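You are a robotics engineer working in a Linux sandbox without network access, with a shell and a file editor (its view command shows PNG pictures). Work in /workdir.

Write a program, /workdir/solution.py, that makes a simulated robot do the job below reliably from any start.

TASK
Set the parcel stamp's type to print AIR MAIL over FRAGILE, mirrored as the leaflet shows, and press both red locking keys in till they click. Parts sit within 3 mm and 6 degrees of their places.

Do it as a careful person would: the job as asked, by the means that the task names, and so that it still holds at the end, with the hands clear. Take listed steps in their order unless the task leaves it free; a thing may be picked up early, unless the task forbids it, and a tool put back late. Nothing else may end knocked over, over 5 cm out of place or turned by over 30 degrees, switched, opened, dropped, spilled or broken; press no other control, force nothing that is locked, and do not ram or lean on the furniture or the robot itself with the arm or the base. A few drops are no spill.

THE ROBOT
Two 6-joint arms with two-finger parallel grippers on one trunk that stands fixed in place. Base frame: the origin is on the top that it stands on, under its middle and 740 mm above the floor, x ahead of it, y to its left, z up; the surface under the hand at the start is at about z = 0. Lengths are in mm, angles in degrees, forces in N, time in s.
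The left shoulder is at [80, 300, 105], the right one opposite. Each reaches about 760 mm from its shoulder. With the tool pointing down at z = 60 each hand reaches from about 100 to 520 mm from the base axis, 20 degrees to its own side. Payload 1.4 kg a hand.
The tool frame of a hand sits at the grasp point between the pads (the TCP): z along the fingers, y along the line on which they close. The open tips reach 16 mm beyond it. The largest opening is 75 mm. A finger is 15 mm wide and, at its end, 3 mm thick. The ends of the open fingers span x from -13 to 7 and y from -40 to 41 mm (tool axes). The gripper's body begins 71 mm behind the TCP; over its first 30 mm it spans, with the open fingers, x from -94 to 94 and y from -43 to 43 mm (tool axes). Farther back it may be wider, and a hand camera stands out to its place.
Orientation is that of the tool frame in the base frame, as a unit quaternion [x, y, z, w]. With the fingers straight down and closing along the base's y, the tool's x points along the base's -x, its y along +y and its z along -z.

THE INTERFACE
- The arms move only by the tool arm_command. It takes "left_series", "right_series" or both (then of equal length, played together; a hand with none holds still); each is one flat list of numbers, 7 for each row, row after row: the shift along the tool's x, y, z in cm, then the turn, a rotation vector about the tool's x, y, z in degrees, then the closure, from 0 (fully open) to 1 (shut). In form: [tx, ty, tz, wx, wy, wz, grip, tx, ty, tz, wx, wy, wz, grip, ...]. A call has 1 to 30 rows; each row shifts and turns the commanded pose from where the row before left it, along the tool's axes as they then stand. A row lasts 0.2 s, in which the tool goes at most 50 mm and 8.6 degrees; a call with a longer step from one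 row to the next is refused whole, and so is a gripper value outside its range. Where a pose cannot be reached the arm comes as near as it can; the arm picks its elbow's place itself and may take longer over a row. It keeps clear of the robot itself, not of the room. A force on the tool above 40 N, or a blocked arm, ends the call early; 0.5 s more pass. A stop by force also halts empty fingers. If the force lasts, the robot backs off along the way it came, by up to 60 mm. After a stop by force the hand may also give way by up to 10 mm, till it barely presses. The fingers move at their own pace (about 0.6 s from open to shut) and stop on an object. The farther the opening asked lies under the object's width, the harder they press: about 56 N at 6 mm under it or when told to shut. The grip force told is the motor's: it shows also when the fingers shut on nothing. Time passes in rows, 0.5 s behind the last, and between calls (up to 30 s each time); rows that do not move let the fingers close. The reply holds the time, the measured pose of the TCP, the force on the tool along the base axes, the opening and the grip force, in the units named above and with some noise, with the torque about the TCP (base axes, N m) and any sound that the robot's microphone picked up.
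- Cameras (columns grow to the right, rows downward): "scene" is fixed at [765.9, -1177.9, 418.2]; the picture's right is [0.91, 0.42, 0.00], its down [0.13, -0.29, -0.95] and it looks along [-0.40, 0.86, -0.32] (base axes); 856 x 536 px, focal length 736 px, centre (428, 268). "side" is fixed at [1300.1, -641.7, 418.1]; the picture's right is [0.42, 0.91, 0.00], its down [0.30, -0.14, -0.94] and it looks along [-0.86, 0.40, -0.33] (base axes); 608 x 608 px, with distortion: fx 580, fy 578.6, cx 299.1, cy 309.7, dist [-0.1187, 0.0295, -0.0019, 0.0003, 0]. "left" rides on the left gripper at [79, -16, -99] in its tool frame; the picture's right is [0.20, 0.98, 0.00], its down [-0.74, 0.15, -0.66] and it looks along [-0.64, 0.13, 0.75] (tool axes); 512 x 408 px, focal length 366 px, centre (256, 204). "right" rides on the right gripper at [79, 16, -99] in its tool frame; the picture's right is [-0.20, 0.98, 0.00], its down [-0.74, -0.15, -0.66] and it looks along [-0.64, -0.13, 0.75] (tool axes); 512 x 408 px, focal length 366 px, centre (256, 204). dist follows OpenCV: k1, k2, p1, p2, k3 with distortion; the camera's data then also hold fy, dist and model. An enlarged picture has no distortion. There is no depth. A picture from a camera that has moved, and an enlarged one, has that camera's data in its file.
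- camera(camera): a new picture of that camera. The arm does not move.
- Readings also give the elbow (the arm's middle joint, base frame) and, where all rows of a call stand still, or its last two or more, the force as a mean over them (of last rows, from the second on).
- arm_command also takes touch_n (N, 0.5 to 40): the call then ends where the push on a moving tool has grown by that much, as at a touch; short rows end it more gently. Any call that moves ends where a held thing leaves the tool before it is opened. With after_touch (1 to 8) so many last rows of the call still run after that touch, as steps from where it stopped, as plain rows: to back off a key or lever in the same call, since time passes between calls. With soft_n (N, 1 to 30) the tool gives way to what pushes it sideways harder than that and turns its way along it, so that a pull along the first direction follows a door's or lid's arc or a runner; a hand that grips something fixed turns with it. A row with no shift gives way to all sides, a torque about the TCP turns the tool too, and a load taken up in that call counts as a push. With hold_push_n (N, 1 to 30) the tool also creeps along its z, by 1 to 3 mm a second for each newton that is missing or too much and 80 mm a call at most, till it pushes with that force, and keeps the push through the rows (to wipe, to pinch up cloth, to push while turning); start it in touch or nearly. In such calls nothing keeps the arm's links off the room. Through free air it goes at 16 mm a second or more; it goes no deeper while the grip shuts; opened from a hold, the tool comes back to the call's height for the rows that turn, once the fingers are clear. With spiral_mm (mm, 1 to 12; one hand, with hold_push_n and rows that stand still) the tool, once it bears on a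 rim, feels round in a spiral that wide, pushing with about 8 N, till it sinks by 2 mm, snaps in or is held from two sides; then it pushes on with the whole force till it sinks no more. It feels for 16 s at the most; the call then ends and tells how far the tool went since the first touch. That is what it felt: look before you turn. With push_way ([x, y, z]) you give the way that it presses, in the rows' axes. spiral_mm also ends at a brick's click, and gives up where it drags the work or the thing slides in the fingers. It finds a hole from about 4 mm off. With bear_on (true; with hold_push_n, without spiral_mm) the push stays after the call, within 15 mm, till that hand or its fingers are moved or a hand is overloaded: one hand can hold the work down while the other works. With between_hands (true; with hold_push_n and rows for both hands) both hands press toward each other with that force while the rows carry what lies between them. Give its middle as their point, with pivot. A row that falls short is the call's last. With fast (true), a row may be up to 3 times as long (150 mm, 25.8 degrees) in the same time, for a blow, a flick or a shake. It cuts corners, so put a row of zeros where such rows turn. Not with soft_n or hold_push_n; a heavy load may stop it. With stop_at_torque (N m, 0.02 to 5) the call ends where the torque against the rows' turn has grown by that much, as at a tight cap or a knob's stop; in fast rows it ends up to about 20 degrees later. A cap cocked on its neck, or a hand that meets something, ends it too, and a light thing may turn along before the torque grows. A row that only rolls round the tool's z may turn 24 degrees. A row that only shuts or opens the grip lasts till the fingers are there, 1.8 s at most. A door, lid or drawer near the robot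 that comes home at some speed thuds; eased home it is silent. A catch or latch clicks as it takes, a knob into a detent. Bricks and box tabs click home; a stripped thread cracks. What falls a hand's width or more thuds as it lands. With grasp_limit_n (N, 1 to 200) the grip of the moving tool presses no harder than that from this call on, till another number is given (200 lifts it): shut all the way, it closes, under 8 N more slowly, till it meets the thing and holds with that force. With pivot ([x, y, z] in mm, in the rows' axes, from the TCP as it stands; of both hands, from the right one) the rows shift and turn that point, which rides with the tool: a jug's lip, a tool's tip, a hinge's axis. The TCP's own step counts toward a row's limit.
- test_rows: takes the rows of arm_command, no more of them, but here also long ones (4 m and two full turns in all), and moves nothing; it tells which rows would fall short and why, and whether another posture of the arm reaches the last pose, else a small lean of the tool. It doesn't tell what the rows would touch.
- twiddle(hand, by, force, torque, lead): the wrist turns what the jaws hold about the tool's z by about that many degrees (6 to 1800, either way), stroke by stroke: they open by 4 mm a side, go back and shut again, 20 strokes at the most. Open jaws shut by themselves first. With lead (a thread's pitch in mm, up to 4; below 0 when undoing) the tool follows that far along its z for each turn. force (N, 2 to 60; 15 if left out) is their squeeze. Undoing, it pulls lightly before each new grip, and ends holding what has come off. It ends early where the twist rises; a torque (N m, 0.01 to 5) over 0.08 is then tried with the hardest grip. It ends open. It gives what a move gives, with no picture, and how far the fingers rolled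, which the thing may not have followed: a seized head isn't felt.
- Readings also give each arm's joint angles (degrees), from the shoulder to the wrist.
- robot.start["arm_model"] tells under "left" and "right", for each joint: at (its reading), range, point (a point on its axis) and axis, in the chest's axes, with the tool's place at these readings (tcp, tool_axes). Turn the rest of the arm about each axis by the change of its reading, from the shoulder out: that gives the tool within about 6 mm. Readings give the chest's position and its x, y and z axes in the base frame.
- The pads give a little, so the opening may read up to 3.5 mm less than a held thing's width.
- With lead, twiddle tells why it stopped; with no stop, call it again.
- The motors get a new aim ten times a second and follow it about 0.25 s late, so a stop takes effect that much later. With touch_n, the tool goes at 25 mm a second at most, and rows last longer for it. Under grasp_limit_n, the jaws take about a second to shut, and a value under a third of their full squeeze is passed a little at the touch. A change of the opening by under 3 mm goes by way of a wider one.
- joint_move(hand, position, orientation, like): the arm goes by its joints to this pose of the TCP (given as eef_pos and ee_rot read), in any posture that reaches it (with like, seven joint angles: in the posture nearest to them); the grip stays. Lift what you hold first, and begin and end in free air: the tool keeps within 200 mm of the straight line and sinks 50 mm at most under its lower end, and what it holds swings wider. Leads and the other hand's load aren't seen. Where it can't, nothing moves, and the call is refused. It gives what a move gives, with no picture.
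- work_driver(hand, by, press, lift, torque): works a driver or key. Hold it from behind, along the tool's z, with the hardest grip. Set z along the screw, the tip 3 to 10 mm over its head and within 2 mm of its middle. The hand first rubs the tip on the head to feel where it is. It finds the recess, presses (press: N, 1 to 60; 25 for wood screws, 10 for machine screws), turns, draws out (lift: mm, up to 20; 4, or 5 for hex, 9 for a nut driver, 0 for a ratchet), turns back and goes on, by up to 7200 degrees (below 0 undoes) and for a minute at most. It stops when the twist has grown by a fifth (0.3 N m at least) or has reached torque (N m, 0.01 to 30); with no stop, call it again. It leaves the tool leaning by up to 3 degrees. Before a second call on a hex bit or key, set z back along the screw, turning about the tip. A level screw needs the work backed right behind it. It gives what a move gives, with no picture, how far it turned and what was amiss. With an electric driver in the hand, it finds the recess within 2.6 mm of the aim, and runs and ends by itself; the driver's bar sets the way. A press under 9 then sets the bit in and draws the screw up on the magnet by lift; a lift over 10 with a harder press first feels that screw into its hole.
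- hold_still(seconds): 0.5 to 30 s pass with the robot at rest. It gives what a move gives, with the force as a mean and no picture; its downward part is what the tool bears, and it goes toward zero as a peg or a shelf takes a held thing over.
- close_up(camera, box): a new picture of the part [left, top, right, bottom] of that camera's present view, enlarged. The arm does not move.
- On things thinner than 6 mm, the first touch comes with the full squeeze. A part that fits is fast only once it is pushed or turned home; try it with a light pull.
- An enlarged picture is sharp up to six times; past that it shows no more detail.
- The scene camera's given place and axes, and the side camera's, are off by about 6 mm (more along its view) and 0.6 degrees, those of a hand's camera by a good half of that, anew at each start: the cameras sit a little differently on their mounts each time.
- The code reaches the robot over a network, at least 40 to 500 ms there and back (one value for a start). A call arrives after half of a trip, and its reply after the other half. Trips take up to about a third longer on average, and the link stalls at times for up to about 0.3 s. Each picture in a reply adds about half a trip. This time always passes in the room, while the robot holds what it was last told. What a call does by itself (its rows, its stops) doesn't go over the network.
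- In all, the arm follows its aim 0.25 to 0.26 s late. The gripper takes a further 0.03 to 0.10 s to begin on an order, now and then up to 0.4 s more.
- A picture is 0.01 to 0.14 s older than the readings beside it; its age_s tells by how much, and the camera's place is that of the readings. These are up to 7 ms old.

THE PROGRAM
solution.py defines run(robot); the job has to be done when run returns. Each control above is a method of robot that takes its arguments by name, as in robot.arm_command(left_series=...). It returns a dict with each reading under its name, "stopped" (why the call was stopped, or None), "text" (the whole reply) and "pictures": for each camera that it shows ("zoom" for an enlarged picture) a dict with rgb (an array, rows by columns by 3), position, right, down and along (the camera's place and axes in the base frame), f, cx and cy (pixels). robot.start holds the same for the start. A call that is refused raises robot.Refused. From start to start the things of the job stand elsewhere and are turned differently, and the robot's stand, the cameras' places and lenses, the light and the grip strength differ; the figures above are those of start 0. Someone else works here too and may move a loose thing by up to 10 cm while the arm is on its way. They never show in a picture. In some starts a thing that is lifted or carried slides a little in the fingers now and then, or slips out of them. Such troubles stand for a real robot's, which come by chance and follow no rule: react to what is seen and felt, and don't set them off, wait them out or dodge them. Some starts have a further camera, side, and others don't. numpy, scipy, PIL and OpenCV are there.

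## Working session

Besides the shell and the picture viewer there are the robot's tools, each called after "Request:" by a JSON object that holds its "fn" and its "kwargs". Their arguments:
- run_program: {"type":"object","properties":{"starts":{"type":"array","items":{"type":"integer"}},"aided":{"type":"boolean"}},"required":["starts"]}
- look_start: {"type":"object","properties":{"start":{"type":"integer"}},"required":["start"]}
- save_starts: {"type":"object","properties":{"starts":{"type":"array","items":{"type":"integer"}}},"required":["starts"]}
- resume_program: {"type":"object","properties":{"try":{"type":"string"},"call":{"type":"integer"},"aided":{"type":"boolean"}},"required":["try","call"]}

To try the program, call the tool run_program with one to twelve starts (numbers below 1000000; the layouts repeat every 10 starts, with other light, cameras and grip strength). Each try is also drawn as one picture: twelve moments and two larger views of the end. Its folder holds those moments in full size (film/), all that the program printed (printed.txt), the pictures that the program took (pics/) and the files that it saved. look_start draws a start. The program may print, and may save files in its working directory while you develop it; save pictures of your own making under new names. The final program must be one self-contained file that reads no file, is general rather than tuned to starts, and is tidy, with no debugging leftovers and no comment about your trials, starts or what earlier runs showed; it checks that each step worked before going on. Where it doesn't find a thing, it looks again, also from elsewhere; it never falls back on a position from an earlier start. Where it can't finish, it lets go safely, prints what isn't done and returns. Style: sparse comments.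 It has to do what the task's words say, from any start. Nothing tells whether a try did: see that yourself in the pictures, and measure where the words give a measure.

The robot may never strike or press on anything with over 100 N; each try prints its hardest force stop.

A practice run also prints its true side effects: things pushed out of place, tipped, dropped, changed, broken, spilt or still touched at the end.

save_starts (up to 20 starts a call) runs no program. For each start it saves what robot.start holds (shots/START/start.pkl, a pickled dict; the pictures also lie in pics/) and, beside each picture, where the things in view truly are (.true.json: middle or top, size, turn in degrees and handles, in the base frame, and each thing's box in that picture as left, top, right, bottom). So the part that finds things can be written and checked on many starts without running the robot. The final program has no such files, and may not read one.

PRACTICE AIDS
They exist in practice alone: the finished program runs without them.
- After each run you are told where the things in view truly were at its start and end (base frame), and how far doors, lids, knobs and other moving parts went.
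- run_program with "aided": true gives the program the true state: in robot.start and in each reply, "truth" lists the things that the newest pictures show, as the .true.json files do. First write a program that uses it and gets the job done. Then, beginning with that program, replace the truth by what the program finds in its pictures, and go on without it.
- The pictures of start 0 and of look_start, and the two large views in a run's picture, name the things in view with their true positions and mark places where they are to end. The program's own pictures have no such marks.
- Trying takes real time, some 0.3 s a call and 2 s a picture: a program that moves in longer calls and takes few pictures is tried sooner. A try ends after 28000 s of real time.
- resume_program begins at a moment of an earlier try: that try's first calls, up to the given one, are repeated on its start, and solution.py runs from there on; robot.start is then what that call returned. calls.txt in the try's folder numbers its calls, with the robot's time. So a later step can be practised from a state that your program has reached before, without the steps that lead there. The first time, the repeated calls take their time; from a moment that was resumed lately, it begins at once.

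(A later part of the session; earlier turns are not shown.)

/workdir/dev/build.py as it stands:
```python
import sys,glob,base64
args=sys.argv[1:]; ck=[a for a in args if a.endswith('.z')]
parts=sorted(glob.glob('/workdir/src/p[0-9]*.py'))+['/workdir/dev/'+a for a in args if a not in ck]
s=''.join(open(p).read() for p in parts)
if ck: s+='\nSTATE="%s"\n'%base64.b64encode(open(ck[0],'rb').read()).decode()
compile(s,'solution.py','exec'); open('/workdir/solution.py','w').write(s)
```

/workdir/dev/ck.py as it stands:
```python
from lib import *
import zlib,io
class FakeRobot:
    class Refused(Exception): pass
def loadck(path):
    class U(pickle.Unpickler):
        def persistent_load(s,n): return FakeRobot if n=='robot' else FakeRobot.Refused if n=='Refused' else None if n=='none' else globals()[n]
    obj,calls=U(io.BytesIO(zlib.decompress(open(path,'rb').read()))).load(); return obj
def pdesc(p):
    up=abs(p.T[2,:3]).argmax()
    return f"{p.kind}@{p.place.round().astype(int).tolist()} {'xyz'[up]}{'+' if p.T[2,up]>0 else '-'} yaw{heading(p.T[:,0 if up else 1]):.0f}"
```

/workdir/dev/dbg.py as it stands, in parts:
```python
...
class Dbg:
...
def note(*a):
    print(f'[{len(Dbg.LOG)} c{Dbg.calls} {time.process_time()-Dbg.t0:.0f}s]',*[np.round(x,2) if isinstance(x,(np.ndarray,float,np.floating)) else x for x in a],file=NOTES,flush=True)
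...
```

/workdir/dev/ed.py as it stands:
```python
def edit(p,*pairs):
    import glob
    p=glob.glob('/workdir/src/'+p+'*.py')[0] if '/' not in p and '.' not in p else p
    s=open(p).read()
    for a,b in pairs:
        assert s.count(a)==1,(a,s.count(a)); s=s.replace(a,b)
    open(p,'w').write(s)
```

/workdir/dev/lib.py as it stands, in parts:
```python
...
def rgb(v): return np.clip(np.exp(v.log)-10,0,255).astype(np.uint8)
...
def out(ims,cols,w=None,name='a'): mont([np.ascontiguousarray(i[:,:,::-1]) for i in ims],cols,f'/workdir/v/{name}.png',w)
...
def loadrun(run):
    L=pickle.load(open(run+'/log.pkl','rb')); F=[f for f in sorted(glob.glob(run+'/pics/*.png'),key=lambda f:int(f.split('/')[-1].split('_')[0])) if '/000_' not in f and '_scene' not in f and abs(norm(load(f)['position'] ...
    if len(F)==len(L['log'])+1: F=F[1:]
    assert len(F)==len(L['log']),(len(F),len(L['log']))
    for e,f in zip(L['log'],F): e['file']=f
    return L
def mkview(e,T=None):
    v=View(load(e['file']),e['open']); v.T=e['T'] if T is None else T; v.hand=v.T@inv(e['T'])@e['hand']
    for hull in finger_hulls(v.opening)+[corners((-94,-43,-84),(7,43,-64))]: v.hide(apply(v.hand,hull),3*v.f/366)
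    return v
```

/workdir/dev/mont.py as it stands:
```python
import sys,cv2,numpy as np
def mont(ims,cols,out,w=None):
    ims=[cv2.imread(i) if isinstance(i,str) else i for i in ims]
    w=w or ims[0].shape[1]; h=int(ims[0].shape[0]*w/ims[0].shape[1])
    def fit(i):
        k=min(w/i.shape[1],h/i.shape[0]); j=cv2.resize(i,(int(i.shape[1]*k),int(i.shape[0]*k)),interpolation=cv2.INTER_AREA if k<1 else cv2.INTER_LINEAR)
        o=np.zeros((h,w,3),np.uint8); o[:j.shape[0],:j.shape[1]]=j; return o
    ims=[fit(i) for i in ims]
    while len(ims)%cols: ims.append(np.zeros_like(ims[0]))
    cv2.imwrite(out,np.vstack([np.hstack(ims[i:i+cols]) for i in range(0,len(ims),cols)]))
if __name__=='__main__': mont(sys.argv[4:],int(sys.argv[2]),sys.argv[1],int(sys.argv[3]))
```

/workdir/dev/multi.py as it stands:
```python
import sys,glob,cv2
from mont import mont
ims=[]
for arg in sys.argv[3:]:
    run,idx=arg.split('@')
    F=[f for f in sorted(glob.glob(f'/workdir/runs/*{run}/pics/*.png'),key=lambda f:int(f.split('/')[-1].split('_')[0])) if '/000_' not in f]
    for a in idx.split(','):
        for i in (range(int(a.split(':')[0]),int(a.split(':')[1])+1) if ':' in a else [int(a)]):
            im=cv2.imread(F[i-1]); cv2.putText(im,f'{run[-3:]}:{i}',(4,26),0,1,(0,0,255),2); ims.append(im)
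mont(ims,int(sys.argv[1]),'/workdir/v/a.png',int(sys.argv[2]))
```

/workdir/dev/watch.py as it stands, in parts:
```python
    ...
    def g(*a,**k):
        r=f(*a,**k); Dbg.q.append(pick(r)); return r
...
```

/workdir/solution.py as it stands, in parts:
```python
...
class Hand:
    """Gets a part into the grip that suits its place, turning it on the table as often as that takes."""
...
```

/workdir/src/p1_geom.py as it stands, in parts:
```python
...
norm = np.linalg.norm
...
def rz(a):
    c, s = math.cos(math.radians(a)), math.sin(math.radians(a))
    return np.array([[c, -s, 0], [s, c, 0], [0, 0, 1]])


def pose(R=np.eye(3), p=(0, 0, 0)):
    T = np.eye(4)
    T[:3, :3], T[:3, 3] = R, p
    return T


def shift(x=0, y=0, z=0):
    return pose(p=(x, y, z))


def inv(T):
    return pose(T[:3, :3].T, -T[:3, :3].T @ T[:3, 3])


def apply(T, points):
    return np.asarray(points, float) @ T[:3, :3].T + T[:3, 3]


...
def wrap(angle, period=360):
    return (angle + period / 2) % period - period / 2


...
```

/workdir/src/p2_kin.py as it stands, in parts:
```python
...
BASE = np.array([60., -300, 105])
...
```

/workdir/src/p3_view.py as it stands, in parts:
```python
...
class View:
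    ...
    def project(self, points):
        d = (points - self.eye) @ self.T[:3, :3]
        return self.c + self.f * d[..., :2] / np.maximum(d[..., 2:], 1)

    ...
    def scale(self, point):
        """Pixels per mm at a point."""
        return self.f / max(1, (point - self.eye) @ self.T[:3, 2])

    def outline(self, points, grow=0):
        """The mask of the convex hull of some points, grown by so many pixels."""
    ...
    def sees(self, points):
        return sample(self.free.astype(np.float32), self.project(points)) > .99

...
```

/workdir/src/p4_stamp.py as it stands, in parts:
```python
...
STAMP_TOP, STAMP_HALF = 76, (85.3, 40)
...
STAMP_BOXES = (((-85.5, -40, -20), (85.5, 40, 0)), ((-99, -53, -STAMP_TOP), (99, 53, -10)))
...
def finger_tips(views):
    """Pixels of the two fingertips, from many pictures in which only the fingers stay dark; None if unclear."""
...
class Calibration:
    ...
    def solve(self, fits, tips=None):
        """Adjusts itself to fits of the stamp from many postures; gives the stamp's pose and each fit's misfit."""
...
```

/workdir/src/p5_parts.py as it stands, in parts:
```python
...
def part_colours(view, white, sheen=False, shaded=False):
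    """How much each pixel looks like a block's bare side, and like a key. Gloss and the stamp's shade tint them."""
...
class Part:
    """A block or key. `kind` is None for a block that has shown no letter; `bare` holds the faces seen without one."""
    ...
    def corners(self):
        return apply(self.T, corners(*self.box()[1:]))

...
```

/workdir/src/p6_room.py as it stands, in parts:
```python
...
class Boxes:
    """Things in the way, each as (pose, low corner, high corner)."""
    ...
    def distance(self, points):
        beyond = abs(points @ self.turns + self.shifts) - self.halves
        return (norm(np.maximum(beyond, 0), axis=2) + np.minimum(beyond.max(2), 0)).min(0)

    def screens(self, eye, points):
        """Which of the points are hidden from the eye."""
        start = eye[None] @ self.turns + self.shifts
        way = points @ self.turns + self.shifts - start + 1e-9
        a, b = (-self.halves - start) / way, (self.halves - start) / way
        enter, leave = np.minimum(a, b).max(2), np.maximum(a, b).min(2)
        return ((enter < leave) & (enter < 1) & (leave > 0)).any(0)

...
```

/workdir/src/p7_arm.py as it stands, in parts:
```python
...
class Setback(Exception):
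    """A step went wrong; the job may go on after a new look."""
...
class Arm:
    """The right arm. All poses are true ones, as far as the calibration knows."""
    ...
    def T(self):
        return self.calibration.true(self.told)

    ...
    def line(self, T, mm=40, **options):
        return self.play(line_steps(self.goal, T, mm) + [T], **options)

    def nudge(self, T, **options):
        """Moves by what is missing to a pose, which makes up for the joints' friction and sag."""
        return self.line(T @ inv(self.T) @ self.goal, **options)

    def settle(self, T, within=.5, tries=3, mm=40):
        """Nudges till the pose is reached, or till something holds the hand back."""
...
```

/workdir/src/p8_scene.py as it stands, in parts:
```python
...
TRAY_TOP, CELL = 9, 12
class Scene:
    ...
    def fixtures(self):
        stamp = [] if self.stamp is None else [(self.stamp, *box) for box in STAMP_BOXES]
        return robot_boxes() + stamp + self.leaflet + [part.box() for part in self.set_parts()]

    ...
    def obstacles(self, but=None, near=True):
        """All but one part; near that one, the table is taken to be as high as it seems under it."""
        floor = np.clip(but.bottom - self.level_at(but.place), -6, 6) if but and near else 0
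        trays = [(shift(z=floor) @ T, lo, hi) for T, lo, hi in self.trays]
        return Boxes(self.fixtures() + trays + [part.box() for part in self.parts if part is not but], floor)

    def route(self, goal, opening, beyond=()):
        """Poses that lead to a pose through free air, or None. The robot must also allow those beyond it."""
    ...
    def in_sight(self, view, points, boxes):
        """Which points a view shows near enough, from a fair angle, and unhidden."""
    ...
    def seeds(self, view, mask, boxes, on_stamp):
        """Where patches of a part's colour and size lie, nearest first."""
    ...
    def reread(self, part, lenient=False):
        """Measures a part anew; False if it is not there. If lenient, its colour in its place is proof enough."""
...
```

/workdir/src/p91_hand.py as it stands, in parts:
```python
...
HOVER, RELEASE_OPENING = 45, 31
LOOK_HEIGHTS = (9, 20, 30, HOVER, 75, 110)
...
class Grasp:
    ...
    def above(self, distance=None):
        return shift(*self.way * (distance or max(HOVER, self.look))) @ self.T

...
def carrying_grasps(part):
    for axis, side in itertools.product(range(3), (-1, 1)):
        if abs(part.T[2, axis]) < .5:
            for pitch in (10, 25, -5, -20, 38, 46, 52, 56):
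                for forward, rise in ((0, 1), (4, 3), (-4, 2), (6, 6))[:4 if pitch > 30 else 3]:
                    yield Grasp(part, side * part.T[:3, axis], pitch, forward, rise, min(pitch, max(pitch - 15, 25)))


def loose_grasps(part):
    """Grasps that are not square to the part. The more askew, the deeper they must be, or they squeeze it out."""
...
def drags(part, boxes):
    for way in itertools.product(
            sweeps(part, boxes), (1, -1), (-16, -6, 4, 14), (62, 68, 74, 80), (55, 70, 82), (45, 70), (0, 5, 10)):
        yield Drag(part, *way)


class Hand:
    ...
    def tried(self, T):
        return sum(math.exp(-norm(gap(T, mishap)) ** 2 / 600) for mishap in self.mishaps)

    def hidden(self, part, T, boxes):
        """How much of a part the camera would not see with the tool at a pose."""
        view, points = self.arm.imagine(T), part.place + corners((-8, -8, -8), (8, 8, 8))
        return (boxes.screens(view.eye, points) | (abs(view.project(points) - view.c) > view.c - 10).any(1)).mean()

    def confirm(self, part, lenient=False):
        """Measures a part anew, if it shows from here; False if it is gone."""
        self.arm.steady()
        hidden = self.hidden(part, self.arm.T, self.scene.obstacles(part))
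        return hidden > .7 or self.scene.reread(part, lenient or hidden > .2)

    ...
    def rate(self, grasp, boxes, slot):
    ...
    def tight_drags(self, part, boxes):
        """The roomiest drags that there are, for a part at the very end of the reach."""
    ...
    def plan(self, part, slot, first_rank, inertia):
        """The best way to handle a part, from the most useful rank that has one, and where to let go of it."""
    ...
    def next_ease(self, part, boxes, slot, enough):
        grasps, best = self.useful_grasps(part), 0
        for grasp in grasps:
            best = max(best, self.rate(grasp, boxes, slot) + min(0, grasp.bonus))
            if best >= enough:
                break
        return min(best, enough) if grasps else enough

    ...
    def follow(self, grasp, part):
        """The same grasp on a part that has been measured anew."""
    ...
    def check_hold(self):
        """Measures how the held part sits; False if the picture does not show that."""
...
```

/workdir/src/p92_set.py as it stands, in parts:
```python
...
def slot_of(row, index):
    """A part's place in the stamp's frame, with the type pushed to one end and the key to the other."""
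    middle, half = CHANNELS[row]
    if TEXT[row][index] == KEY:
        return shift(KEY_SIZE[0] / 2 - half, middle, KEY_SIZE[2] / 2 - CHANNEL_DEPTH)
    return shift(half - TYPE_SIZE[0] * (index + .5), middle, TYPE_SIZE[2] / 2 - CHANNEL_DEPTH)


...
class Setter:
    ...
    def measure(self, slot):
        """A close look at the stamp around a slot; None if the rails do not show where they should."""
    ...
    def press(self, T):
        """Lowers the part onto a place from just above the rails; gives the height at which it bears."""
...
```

View /workdir/v/a.png

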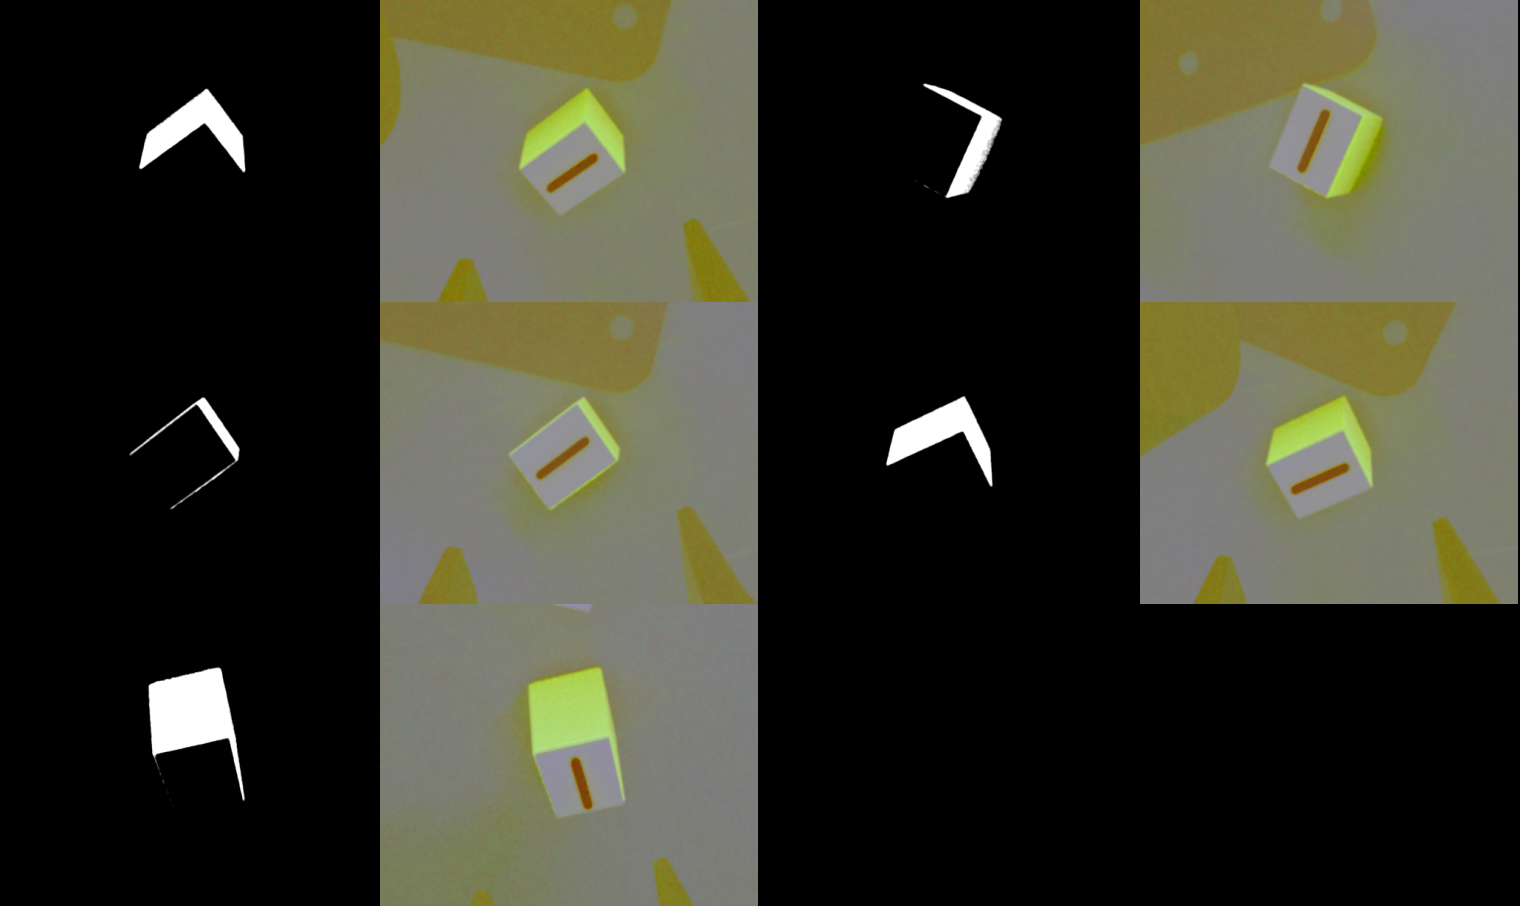

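```bash
cd /workdir/dev; cat > t_plate.py <<'E'
from ck import *
job=loadck(sorted(glob.glob('../runs/051_start104/ck_*.z'))[0]); L=loadrun('../runs/051_start104'); sc=job.scene; sc.parts=[]
rb=robot_boxes
for h in (20,6):
    robot_boxes=lambda:[(T,lo,hi if hi[1]!=100 else (*hi[:2],h)) for T,lo,hi in rb()]
    for n in (216,220,223,263):
        v=mkview(L['log'][n-1]); Arm.zoom=lambda s,p,span:v
        p=Part(None,pose(rz(48),(103,-216,13)))
        print(h,n,sc.reread(p),pdesc(p))
E
OMP_NUM_THREADS=1 python3 t_plate.py; sed -n '/^\[11[0-9] /,/^\[125 /p' ../runs/051_start108/notes.txt | cut -c1-150 | head -30;  sed -n '/^\[128 /,$p' ../runs/051_start108/notes.txt | cut -c1-150 | grep -v stands | head -30; python3 multi.py 3 520 051_start108@111:119
```

```text
20 216 False None@[103, -216, 13] z+ yaw48
20 220 False None@[103, -216, 13] z+ yaw48
20 223 False None@[103, -216, 13] z+ yaw48
20 263 False None@[103, -216, 13] z+ yaw48
6 216 False None@[103, -216, 13] z+ yaw48
6 220 False None@[103, -216, 13] z+ yaw48
6 223 False None@[103, -216, 13] z+ yaw48
6 263 False None@[103, -216, 13] z+ yaw48
[110 c306 60s] find blank None@[306, -197, 15] z- yaw92
[110 c307 60s] plan None rank0 final=False b0.91 p-25>48 o25 e1.0 look9
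[111 c310 61s] reread True None@[305, -198, 17] z- yaw92 5.9
[112 c312 61s] plan None rank0 final=False b0.91 p-25>48 o25 e0.9 look9
[113 c315 61s] reread True None@[306, -199, 15] z- yaw91 4.0
[113 c321 61s] lose None@[306, -199, 15] z- yaw91
[113 c321 61s] !! SETBACK the fingers missed the part
[113 c322 61s] recover None
[125 c357 71s] find blank None@[502, 21, 11] z+ yaw151
```

View /workdir/v/a.png

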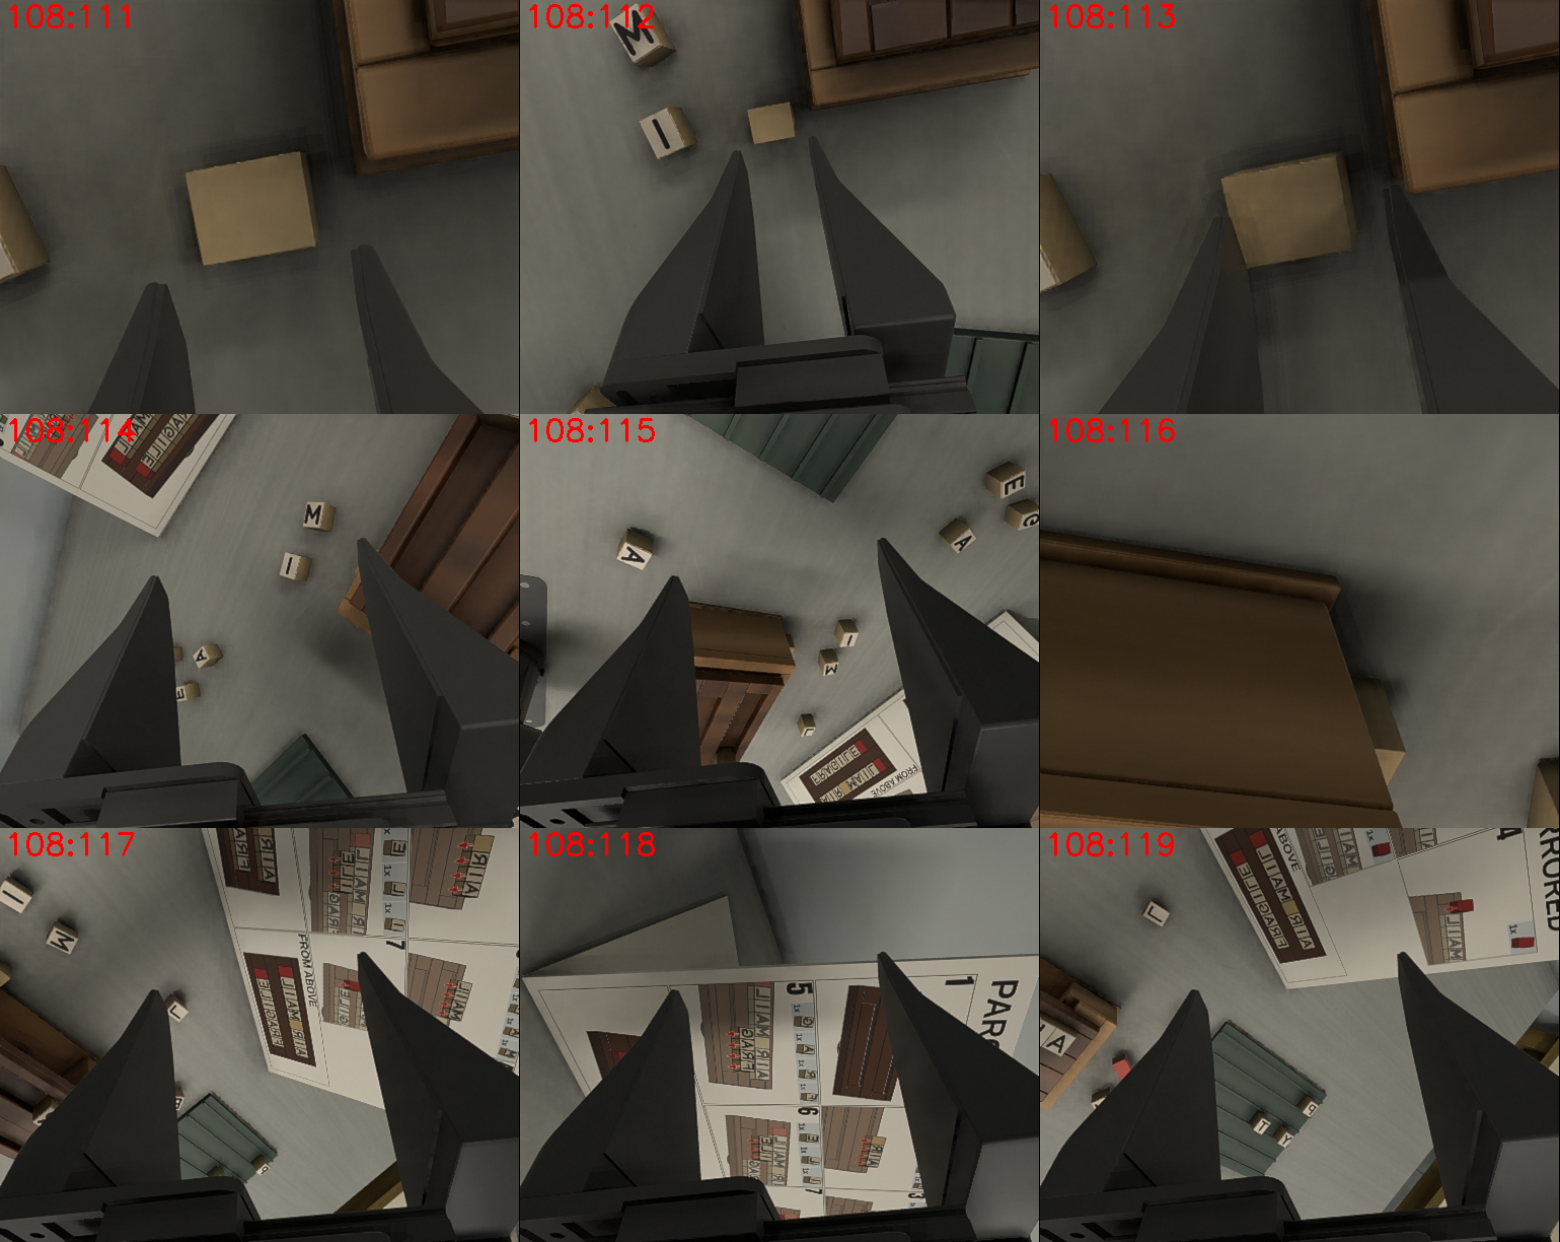

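```bash
cd /workdir/dev; sed -i 's/    robot_boxes=lambda/    import lib; lib.robot_boxes=lambda/' t_plate.py; OMP_NUM_THREADS=1 python3 t_plate.py; grep -n -E "STAMP_BOXES =|STAMP_HALF|STAMP_TOP|CHANNELS" -A1 ../src/p4_stamp.py | head -20; cat > t_108.py <<'E'
from ck import *
job=loadck(sorted(glob.glob('../runs/051_start108/ck_*.z'))[0]); L=loadrun('../runs/051_start108'); sc=job.scene; sc.parts=[]
P=np.array([308.,-234,11]); print(apply(inv(sc.stamp),P)); boxes=Boxes(sc.fixtures()); print(boxes.distance(P[None]))
d=norm(sc.spots-P,axis=1); print(sc.spots[d<35], boxes.distance(sc.spots[d<35]))
ims=[]
for n in range(114,len(L['log'])+1):
    v=mkview(L['log'][n-1])
    if v.f<400 and (P-v.eye)@v.T[:3,2]>50 and v.sees(P[None])[0]:
        s=boxes.screens(v.eye,(P+(0,0,8))[None])[0]
        print(n,'screened',s,boxes.screens(v.eye,P[None])[0],round(norm(P-v.eye)),sc.in_sight(v,sc.spots[d<35],boxes).astype(int))
        if not s:
            u=v.project(P).astype(int); im=np.pad(rgb(v),((60,60),(60,60),(0,0)))[u[1]:u[1]+120,u[0]:u[0]+120]; c=np.pad(part_colours(v,L['white'])[0],60)[u[1]:u[1]+120,u[0]:u[0]+120]
            im=cv2.resize(np.hstack([im,np.uint8(np.dstack([c*255]*3))]),None,fx=2,fy=2); cv2.putText(im,str(n),(4,26),0,1,(255,0,0),2); ims.append(im)
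out(ims[:12],3)
E
OMP_NUM_THREADS=1 python3 t_108.py
```

```text
20 216 False None@[103, -216, 13] z+ yaw48
20 220 False None@[103, -216, 13] z+ yaw48
20 223 False None@[103, -216, 13] z+ yaw48
20 263 False None@[103, -216, 13] z+ yaw48
6 216 True I@[104, -215, 12] z+ yaw48
6 220 True I@[102, -216, 13] z+ yaw48
6 223 True I@[102, -216, 13] z+ yaw49
6 263 True I@[104, -215, 12] z+ yaw48
6:STAMP_TOP, STAMP_HALF = 76, (85.3, 40)
7-CHANNEL_DEPTH, CHANNEL_WIDTH = 8, 20.8
--
9:CHANNELS = ((20, 72.6), (-20, 64.4))  # middle line, half length
10:STAMP_BOXES = (((-85.5, -40, -20), (85.5, 40, 0)), ((-99, -53, -STAMP_TOP), (99, 53, -10)))
11-LEAFLET_HALF, LEAFLET_HEIGHT, LEAFLET_LEAN = 210, 300, 60
--
16:    (length, width), edges = STAMP_HALF, []
17-    for s in (-1, 1):
--
20:        for middle, half in CHANNELS:
21-            y = middle + s * CHANNEL_WIDTH / 2
--
33:    (length, width), edges = STAMP_HALF, []
34:    walls = [(middle + s * CHANNEL_WIDTH / 2, -s, half) for middle, half in CHANNELS for s in (-1, 1)]
35-    for y, way, half in walls + [(s * width, s, length) for s in (-1, 1)]:
--
47:    px = view.scale(view.on_level(np.array(view.free.shape[::-1]) / 2, STAMP_TOP))
48-    plates = [(*apply(part.T, [(x, side * 10.1, 10.9) for x in (-7, 7)]), (0, side, 0))
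--
[-65.22  70.97 -65.  ]
[17.97]
[[ 288. -250.   12.]
 [ 288. -226.   12.]
 [ 312. -250.   12.]
 [ 312. -226.   12.]
 [ 312. -202.   12.]
 [ 336. -250.   12.]
 [ 336. -226.   12.]] [-2.25 -1.92 21.75 22.07 22.4  45.74 46.07]
115 screened True True 395 [0 0 0 1 1 1 1]
120 screened True True 326 [0 0 0 0 0 0 0]
136 screened True True 356 [0 0 0 0 0 0 0]
145 screened False True 322 [0 0 1 1 0 1 1]
150 screened True True 406 [0 0 0 0 0 0 0]
157 screened False True 281 [0 0 1 1 1 1 1]
168 screened True True 362 [0 0 0 0 0 0 0]
172 screened True True 355 [0 0 0 0 0 0 0]
181 screened True True 344 [0 0 0 0 1 1 1]
187 screened True True 388 [0 0 0 0 1 0 0]
199 screened True True 413 [0 0 0 0 0 1 1]
201 screened True True 456 [0 0 0 0 0 0 0]
209 screened True True 359 [0 0 0 0 0 0 0]
218 screened False False 347 [0 0 1 1 1 1 1]
```

View /workdir/v/a.png

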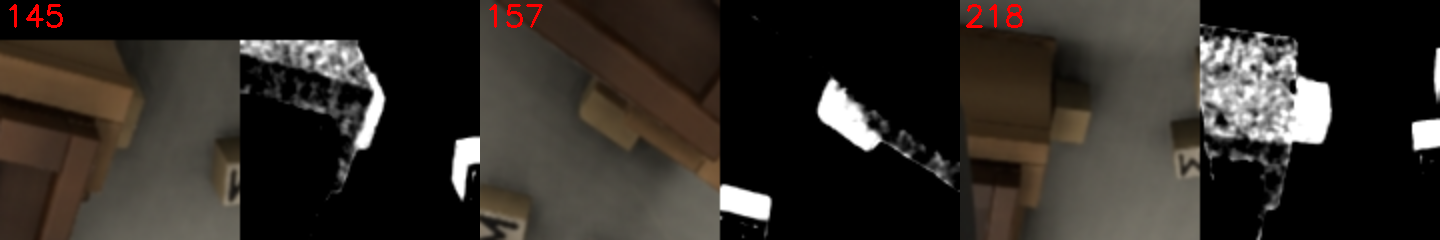

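```bash
cd /workdir/dev; sed -n 28,62p ../src/p4_stamp.py; sed -n '/^class Fit/,/^def table_colour/p' ../src/p3_view.py; sed -n '/^\[19[2-4] /,/^\[195 /p' ../runs/051_start109/notes.txt | cut -c1-140 | head -24; python3 multi.py 2 520 051_start109@193:194
```

```text
    return np.array(edges, float)


def rail_edges(eye):
    """The stamp as it shows from close by, where the chamfers of its rails stand out."""
    (length, width), edges = STAMP_HALF, []
    walls = [(middle + s * CHANNEL_WIDTH / 2, -s, half) for middle, half in CHANNELS for s in (-1, 1)]
    for y, way, half in walls + [(s * width, s, length) for s in (-1, 1)]:
        chamfer = CHAMFERS[abs(y) > 20]
        lines = [(y - way * chamfer, 0, way)]
        if (eye[1] - y) * way > -.6 * eye[2]:
            lines.append((y, -chamfer, way * ((eye[1] - y) * way > 0 and half < length)))
        edges += [((-half, y, z), (half, y, z), (0, dark, 0)) for y, z, dark in lines]
    ends = stamp_edges(eye)
    return np.vstack([edges, ends[ends[:, 0, 0] == ends[:, 1, 0]]])


def fit_rails(view, T, parts):
    """The best close fit near a pose of the stamp and the parts set in it."""
    px = view.scale(view.on_level(np.array(view.free.shape[::-1]) / 2, STAMP_TOP))
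    plates = [(*apply(part.T, [(x, side * 10.1, 10.9) for x in (-7, 7)]), (0, side, 0))
              for part in parts if part.kind in STROKES for side in (-1, 1)]
    points, along, dark = dots(np.vstack([rail_edges(apply(inv(T), view.eye))] + [[plate] for plate in plates]), 2.5)
    edges = np.stack([points - along, points + along, dark], 1)
    if parts:
        boxes = Boxes([(part.T, -part.size / 2 - (2, .5, 0), part.size / 2 + (2, .5, 0)) for part in parts])
        edges = edges[~boxes.screens(apply(inv(T), view.eye), points)]
    fits = [Fit(view, T @ shift(0, y, z), lambda eye: edges, [max(2, px * mm) for mm in (1.5, 1, .7, .5)], 2.5,
                (1.2, 2, 1, .2, .2, .6), T[:3, :3], max(1, .35 * px))
            for y, z in itertools.product((0, -1.6, 1.6, -3.2, 3.2), (0, -2.5, 2.5))]
    return max(fits, key=lambda fit: fit.hits.sum() * (1 - norm(apply(inv(T), fit.T[:3, 3])[::2]) ** 2 / 400))


def stamp_merit(fit):
    across = abs(fit.along[:, 1]) > .5
class Fit:
    """Moves a model's pose T until its edges lie on a picture's. `doubt` is how far T may be off (mm, degrees)."""

    def __init__(self, view, T, model, reaches, step, doubt, axes=np.eye(3), near=1., colour=None):
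        self.view, prior = view, T
        frame = np.kron(np.eye(2), axes)
        stiffness = frame @ np.diag(1 / np.square(doubt)) @ frame.T
        for reach in reaches:
            local, along, dark = dots(model(apply(inv(T), view.eye)), step)
            found, normal, weight, seen = find_edges(
                view, apply(T, local), along @ T[:3, :3].T, dark @ T[:3, :3].T, reach, colour)
            for _ in range(3):
                points = apply(T, local)
                uv = view.project(points)
                miss = ((found - uv) * normal).sum(1)
                slope = np.stack([((view.project(points + e) - uv) * normal).sum(1) for e in np.eye(3) / 100], 1) * 100
                J = np.hstack([slope, np.radians(np.cross(points - T[:3, 3], slope))])
                trust = weight / (near ** 2 * (1 + (miss / (.3 * reach + .2)) ** 2) ** 2)
                self.information = J.T @ (J * trust[:, None])
                move = np.linalg.solve(self.information + stiffness, J.T @ (trust * miss) + stiffness @ twist(T, prior))
                T = pose(rot(move[3:]) @ T[:3, :3], T[:3, 3] + move[:3])
        self.T, self.along, self.seen = T, along, seen
        self.hits = weight * (abs(miss) < near)

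    def quality(self, which=True):
        return (self.hits * which).sum() / max(1, (self.seen & which).sum())


def twist(A, B):
    return np.r_[B[:3, 3] - A[:3, 3], rotvec(B[:3, :3] @ A[:3, :3].T)]


def table_colour(views):
[192 c765 88s] check_hold 1.67 19.2 [ 0.9  0.7 13.6] [-1.  0. 89.]
[193 c769 88s] check_hold 1.34 19.2 [ 0.9  0.4 13.7] [ 0.  0. 89.]
[194 c770 88s] measure True 0.48 [-0.2  1.7 -3.8] -89.66 side-1
[194 c776 88s] slide -16.1 [-16.8 -19.4  13.7] F [-3.  1.  2.]
[194 c780 88s] press [-16.1 -20. ] h 8.12 [-15.6 -21.8] F 23.7
[194 c784 88s] slide -16.1 [-15.8 -21.5  15.3] F [-1.  0. -1.]
[194 c788 88s] press [-16.1 -21.8] h 7.93 [-14.9 -21.8] F 23.6
[194 c791 88s] slide -16.1 [-15.8 -18.5  15.2] F [-1.  2. -0.]
[194 c793 88s] STOP stopped in row 7 (right hand): the force on the tool passed its limit at 46 N (the readings are from after the
[194 c793 88s] press [-16.1 -18.2] h 14.93 [-15.2 -18.4] F 6.1
[194 c796 88s] slide -16.1 [-15.4 -25.4  15.1] F [ 2. -2. -2.]
[194 c800 88s] STOP stopped in row 7 (right hand): the force on the tool passed its limit at 48 N (the readings are from after the
[194 c800 88s] press [-16.1 -23.5] h 15.68 [-14.8 -24.8] F 16.6
[194 c802 88s] slide -16.1 [-15.4 -23.9  13.8] F [ 1. -2. 11.]
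[194 c804 88s] STOP stopped in row 6 (right hand): the force on the tool passed its limit at 43 N (the readings are from after the
[194 c804 88s] press [-16.1 -16.5] h 9.66 [-14.3 -21.9] F -1.3
[194 c804 88s] !! SETBACK the part does not go into the channel
[195 c808 90s] check_hold 1.64 19.2 [ 0.8  0.8 13.8] [-0. -0. 88.]
```

View /workdir/v/a.png

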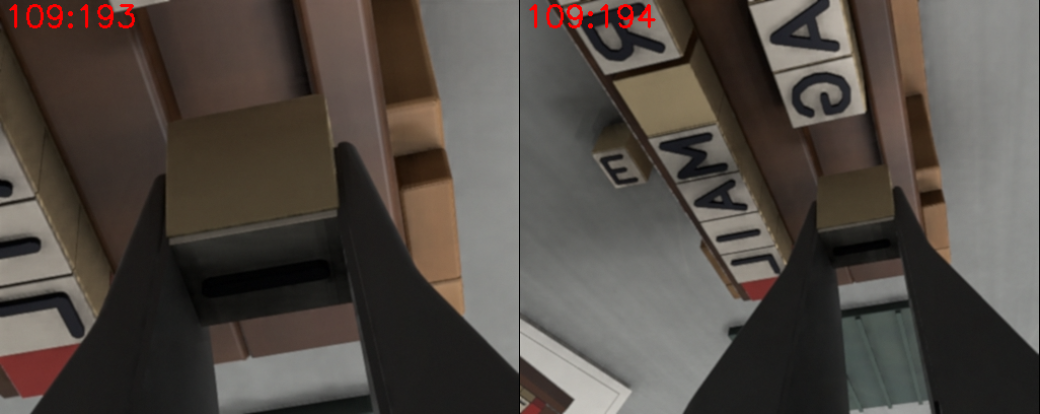

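```bash
cd /workdir/dev; cat ed.py; python3 - <<'E'
from ed import edit
edit('p91',
("LOOK_HEIGHTS = (9, 20, 30, HOVER, 75, 110)","LOOK_HEIGHTS = (16, 24, 32, HOVER, 75, 110)"),
("""        return shift(*self.way * (distance or max(HOVER, self.look))) @ self.T
""","""        return shift(*self.way * (max(HOVER, self.look) if distance is None else distance)) @ self.T
"""),
("(1, .9, .8))","(1, .8, .55))"),
("""        ranks = useful, carrying_grasps(part), loose_grasps(part), drags(part, boxes), self.tight_drags(part, boxes)
        for rank, grasps in list(enumerate(ranks))[first_rank:]:
            possible = (g for g in grasps if self.rate(g, boxes, slot) and self.tried(g.T) < 1.9)
""","""        ranks = ((useful, 0), (carrying_grasps(part), 0), (loose_grasps(part), .6), (drags(part, boxes), 0),
                 (self.tight_drags(part, boxes), 0), (loose_grasps(part), 0))
        for rank, (grasps, least_ease) in list(enumerate(ranks))[first_rank:]:
            possible = (g for g in grasps if self.rate(g, boxes, slot) > least_ease and self.tried(g.T) < 1.9)
"""),
("(20, 75), (-4, 4)","(20, 75), (-6 if part.setbacks > 2 else -4, 4)"),
("""                ease = self.next_ease(after, boxes, slot, ease)
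                best = max(best, (ease - abs(wrap(turn)) / 2000, T), key=lambda b: b[0])
""","""                ease = self.next_ease(after, boxes, slot, ease) - abs(wrap(turn)) / 2000
                if ease > best[0] and self.scene.route(shift(z=25) @ T, grasp.width):
                    best = ease, T
"""),
("            for turn in range(0, 360, 15):\n                T = self.over_table","            for turn in sorted(range(-165, 181, 15), key=abs):\n                T = self.over_table"),
("abs(wrap(turn)) / 2000","abs(turn) / 2000"),
("""        stopped = arm.line(grasp.above(max(30, grasp.look)), 20) or arm.line(grasp.above(grasp.look), 12)
        try:
            if stopped or not self.confirm(part, lenient=True):
                raise Setback(stopped or "the part is not between the fingers")
            self.follow(grasp, part)
        except Setback:
            arm.line(grasp.above())
            raise
        if grasp.look > LOOK_HEIGHTS[0]:
            arm.nudge(grasp.above(LOOK_HEIGHTS[0]), mm=12)
        arm.settle(grasp.T, .8)
""","""        stopped = arm.line(grasp.above(max(32, grasp.look)), 20) or arm.line(grasp.above(grasp.look), 12)
        try:
            if stopped or not self.confirm(part, lenient=True):
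                raise Setback(stopped or "the part is not between the fingers")
            self.follow(grasp, part)
            arm.settle(grasp.above(14), 1.5, mm=12)
            if arm.nudge(grasp.T, mm=7) or (arm.T - grasp.T)[:3, 3] @ grasp.way > 7:
                raise Setback("the fingers have landed on something")
        except Setback:
            arm.line(grasp.above())
            raise
        arm.settle(grasp.T, .8)
"""))
edit('p6',("(36, 100, 20)","(36, 100, 6)"))
edit('p8',
("norm(seed - BASE) < 830","norm(seed - BASE) < 810"),
("""            if on_stamp:
                fresh &= view.outline(apply(self.stamp, corners(np.r_[STAMP_HALF, 0], -np.r_[STAMP_HALF, 0])))
""","""            if on_stamp:
                fresh &= view.outline(apply(self.stamp, corners(np.r_[STAMP_HALF, 0], -np.r_[STAMP_HALF, 0])))
            else:
                fresh &= 1 - view.outline(apply(self.stamp, corners(*STAMP_BOXES[1])), view.scale(self.stamp[:3, 3]))
"""),
("""        self.stamp, _ = arm.calibration.solve(fits, finger_tips(views))
""","""        self.stamp, _ = arm.calibration.solve(fits, finger_tips(views))
        self.spots = np.vstack([self.spots, apply(self.stamp, STAMP_RIM)])
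        self.unseen = np.ones(len(self.spots), bool)
"""),
("TRAY_TOP, CELL = 9, 12\n","""TRAY_TOP, CELL = 9, 12
STAMP_RIM = [(x, y, 12 - STAMP_TOP) for x in np.linspace(-107, 107, 11) for y in np.linspace(-61, 61, 7)
             if abs(x) == 107 or abs(y) == 61]  # places right against the cradle
"""))
edit('p92',
("""            if hand.check_hold() and self.measure(slot):
""","""            if hand.check_hold() and self.measure(slot):
                self.stamp = shift(z=(STAMP_TOP + 1 - self.stamp[2, 3]) / 2) @ self.stamp  # a picture tells height poorly
"""),
("""        arm, highest = self.arm, -math.inf
""","""        arm, heights = self.arm, {}
"""),
("""            height = self.press(shift(*offset) @ T) - T[2, 3]
            highest = max(highest, height)
            if height < 4 or height < min(6, highest - 5):
""","""            height = heights[offset] = self.press(shift(*offset) @ T) - T[2, 3]
            lowest = min(heights, key=heights.get)
            if 5 < height - heights[lowest] < 10:
                height = self.press(shift(*lowest) @ T) - T[2, 3]
            if height < 4.5 or any(5 < other - height < 10 for other in heights.values()):  # a rail's height below another
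"""))
E
sed -n '/    def outline/,/    def tint/p' ../src/p3_view.py
```

```text
def edit(p,*pairs):
    import glob
    p=glob.glob('/workdir/src/'+p+'*.py')[0] if '/' not in p and '.' not in p else p
    s=open(p).read()
    for a,b in pairs:
        assert s.count(a)==1,(a,s.count(a)); s=s.replace(a,b)
    open(p,'w').write(s)
    def outline(self, points, grow=0):
        """The mask of the convex hull of some points, grown by so many pixels."""
        mask = np.zeros_like(self.free)
        depth = (points - self.eye) @ self.T[:3, 2] - 10
        ahead, behind = points[depth > 0], points[depth <= 0]
        if len(ahead):
            share = (depth[depth > 0, None] / (depth[depth > 0, None] - depth[depth <= 0]))[..., None]
            cut = (ahead[:, None] + share * (behind - ahead[:, None])).reshape(-1, 3)
            hull = cv2.convexHull(self.project(np.vstack([ahead, cut])).round().astype(np.int32))
            cv2.fillPoly(mask, [hull], 1)
            if grow >= 1:
                cv2.polylines(mask, [hull], True, 1, int(2 * grow))
        return mask

    def hide(self, points, grow=0):
        self.free = self.free & (1 - self.outline(points, grow))

    def sees(self, points):
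        return sample(self.free.astype(np.float32), self.project(points)) > .99

    def tint(self, white):
```

```bash
cd /workdir/dev; cat > t_rim.py <<'E'
from ck import *
import lib
job=loadck(sorted(glob.glob('../runs/051_start108/ck_*.z'))[0]); L=loadrun('../runs/051_start108'); sc,hand,arm=job.scene,job.hand,job.arm
Arm.allows=lambda *a:True
boxes=Boxes(sc.fixtures()); P=np.array([308.,-234,11])
for n in (115,145,157,218):
    v=mkview(L['log'][n-1]); fresh=(part_colours(v,L['white'])[0]>.5).astype(np.uint8)&v.free
    fresh&=1-v.outline(apply(sc.stamp,corners(*STAMP_BOXES[1])),v.scale(sc.stamp[:3,3]))
    print(n,[apply(inv(sc.stamp),s).round().tolist() for s in sc.seeds(v,fresh,boxes,False) if boxes.distance(s[None])[0]<30])
parts=list(sc.parts); slot=sc.stamp@slot_of(0,3)
for x,y in ((-65,63),(0,62),(70,62),(-65,-62),(0,-62),(70,-62),(108,0),(-108,0),(108,30),(-108,-30)):
  for turn in (0,35):
    e=0 if not turn else 4
    p=Part('A',sc.stamp@pose(rz(turn+90*(abs(x)<100)),(x+np.sign(x)*e*(abs(x)>100),y+np.sign(y)*e*(abs(x)<100),10.5-76))); sc.parts=[q for q in parts if norm(q.place-p.place)>45]+[p]
    t=time.time()
    try: g,r=hand.plan(p,slot,0,1/400); print((x,y),turn,'rank',r,g.pitch,round(g.ease,1),round(g.opening),g.look,round(hand.hidden(p,g.above(g.look),sc.obstacles(p)),1),round(time.time()-t))
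    except Setback as e: print((x,y),turn,e)
E
OMP_NUM_THREADS=1 python3 t_rim.py
```

```text
115 [[-79.0, 73.0, -66.0]]
145 []
157 []
218 [[-70.0, 67.0, -66.0]]
(-65, 63) 0 rank 1 -5 2.0 36 110 0.5 1
(-65, 63) 35 rank 1 -20 0.8 30 45 0.0 1
(0, 62) 0 rank 1 -5 2.0 36 110 0.5 1
(0, 62) 35 rank 1 -20 0.8 30 75 0.0 2
(70, 62) 0 rank 1 -5 2.0 36 110 0.5 1
(70, 62) 35 rank 1 -20 0.9 30 75 0.0 2
(-65, -62) 0 the part is out of reach
(-65, -62) 35 rank 2 -20 0.8 25 16 0.0 5
(0, -62) 0 the part is out of reach
(0, -62) 35 the part is out of reach
(70, -62) 0 rank 2 -20 0.8 29 16 0.5 4
(70, -62) 35 rank 1 -20 1.1 30 75 0.0 1
(108, 0) 0 rank 1 -20 2.0 36 110 0.0 1
(108, 0) 35 rank 1 -20 0.9 30 75 0.0 1
(-108, 0) 0 rank 0 -24 0.9 25 75 0.0 0
(-108, 0) 35 rank 2 -20 1.2 31 75 0.0 10
(108, 30) 0 rank 1 -20 2.0 36 110 0.0 1
(108, 30) 35 rank 1 -20 0.8 30 75 0.0 1
(-108, -30) 0 rank 0 -24 1.7 36 75 0.0 0
(-108, -30) 35 rank 1 -20 1.1 30 75 0.0 1
```

```bash
cd /workdir/dev; cat >> watch.py <<'E'
_ci=Hand.close_in
def _c(s,g,p):
    n=Dbg.calls; _ci(s,g,p); note('close_in calls',Dbg.calls-n,'miss',((s.arm.T-g.T)[:3,3]@g.T[:3,:3]).round(1))
Hand.close_in=_c
E
python3 build.py dbg.py watch.py; python3 -m pyflakes ../solution.py | head
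```

```text
python3.13: No module named pyflakes
```

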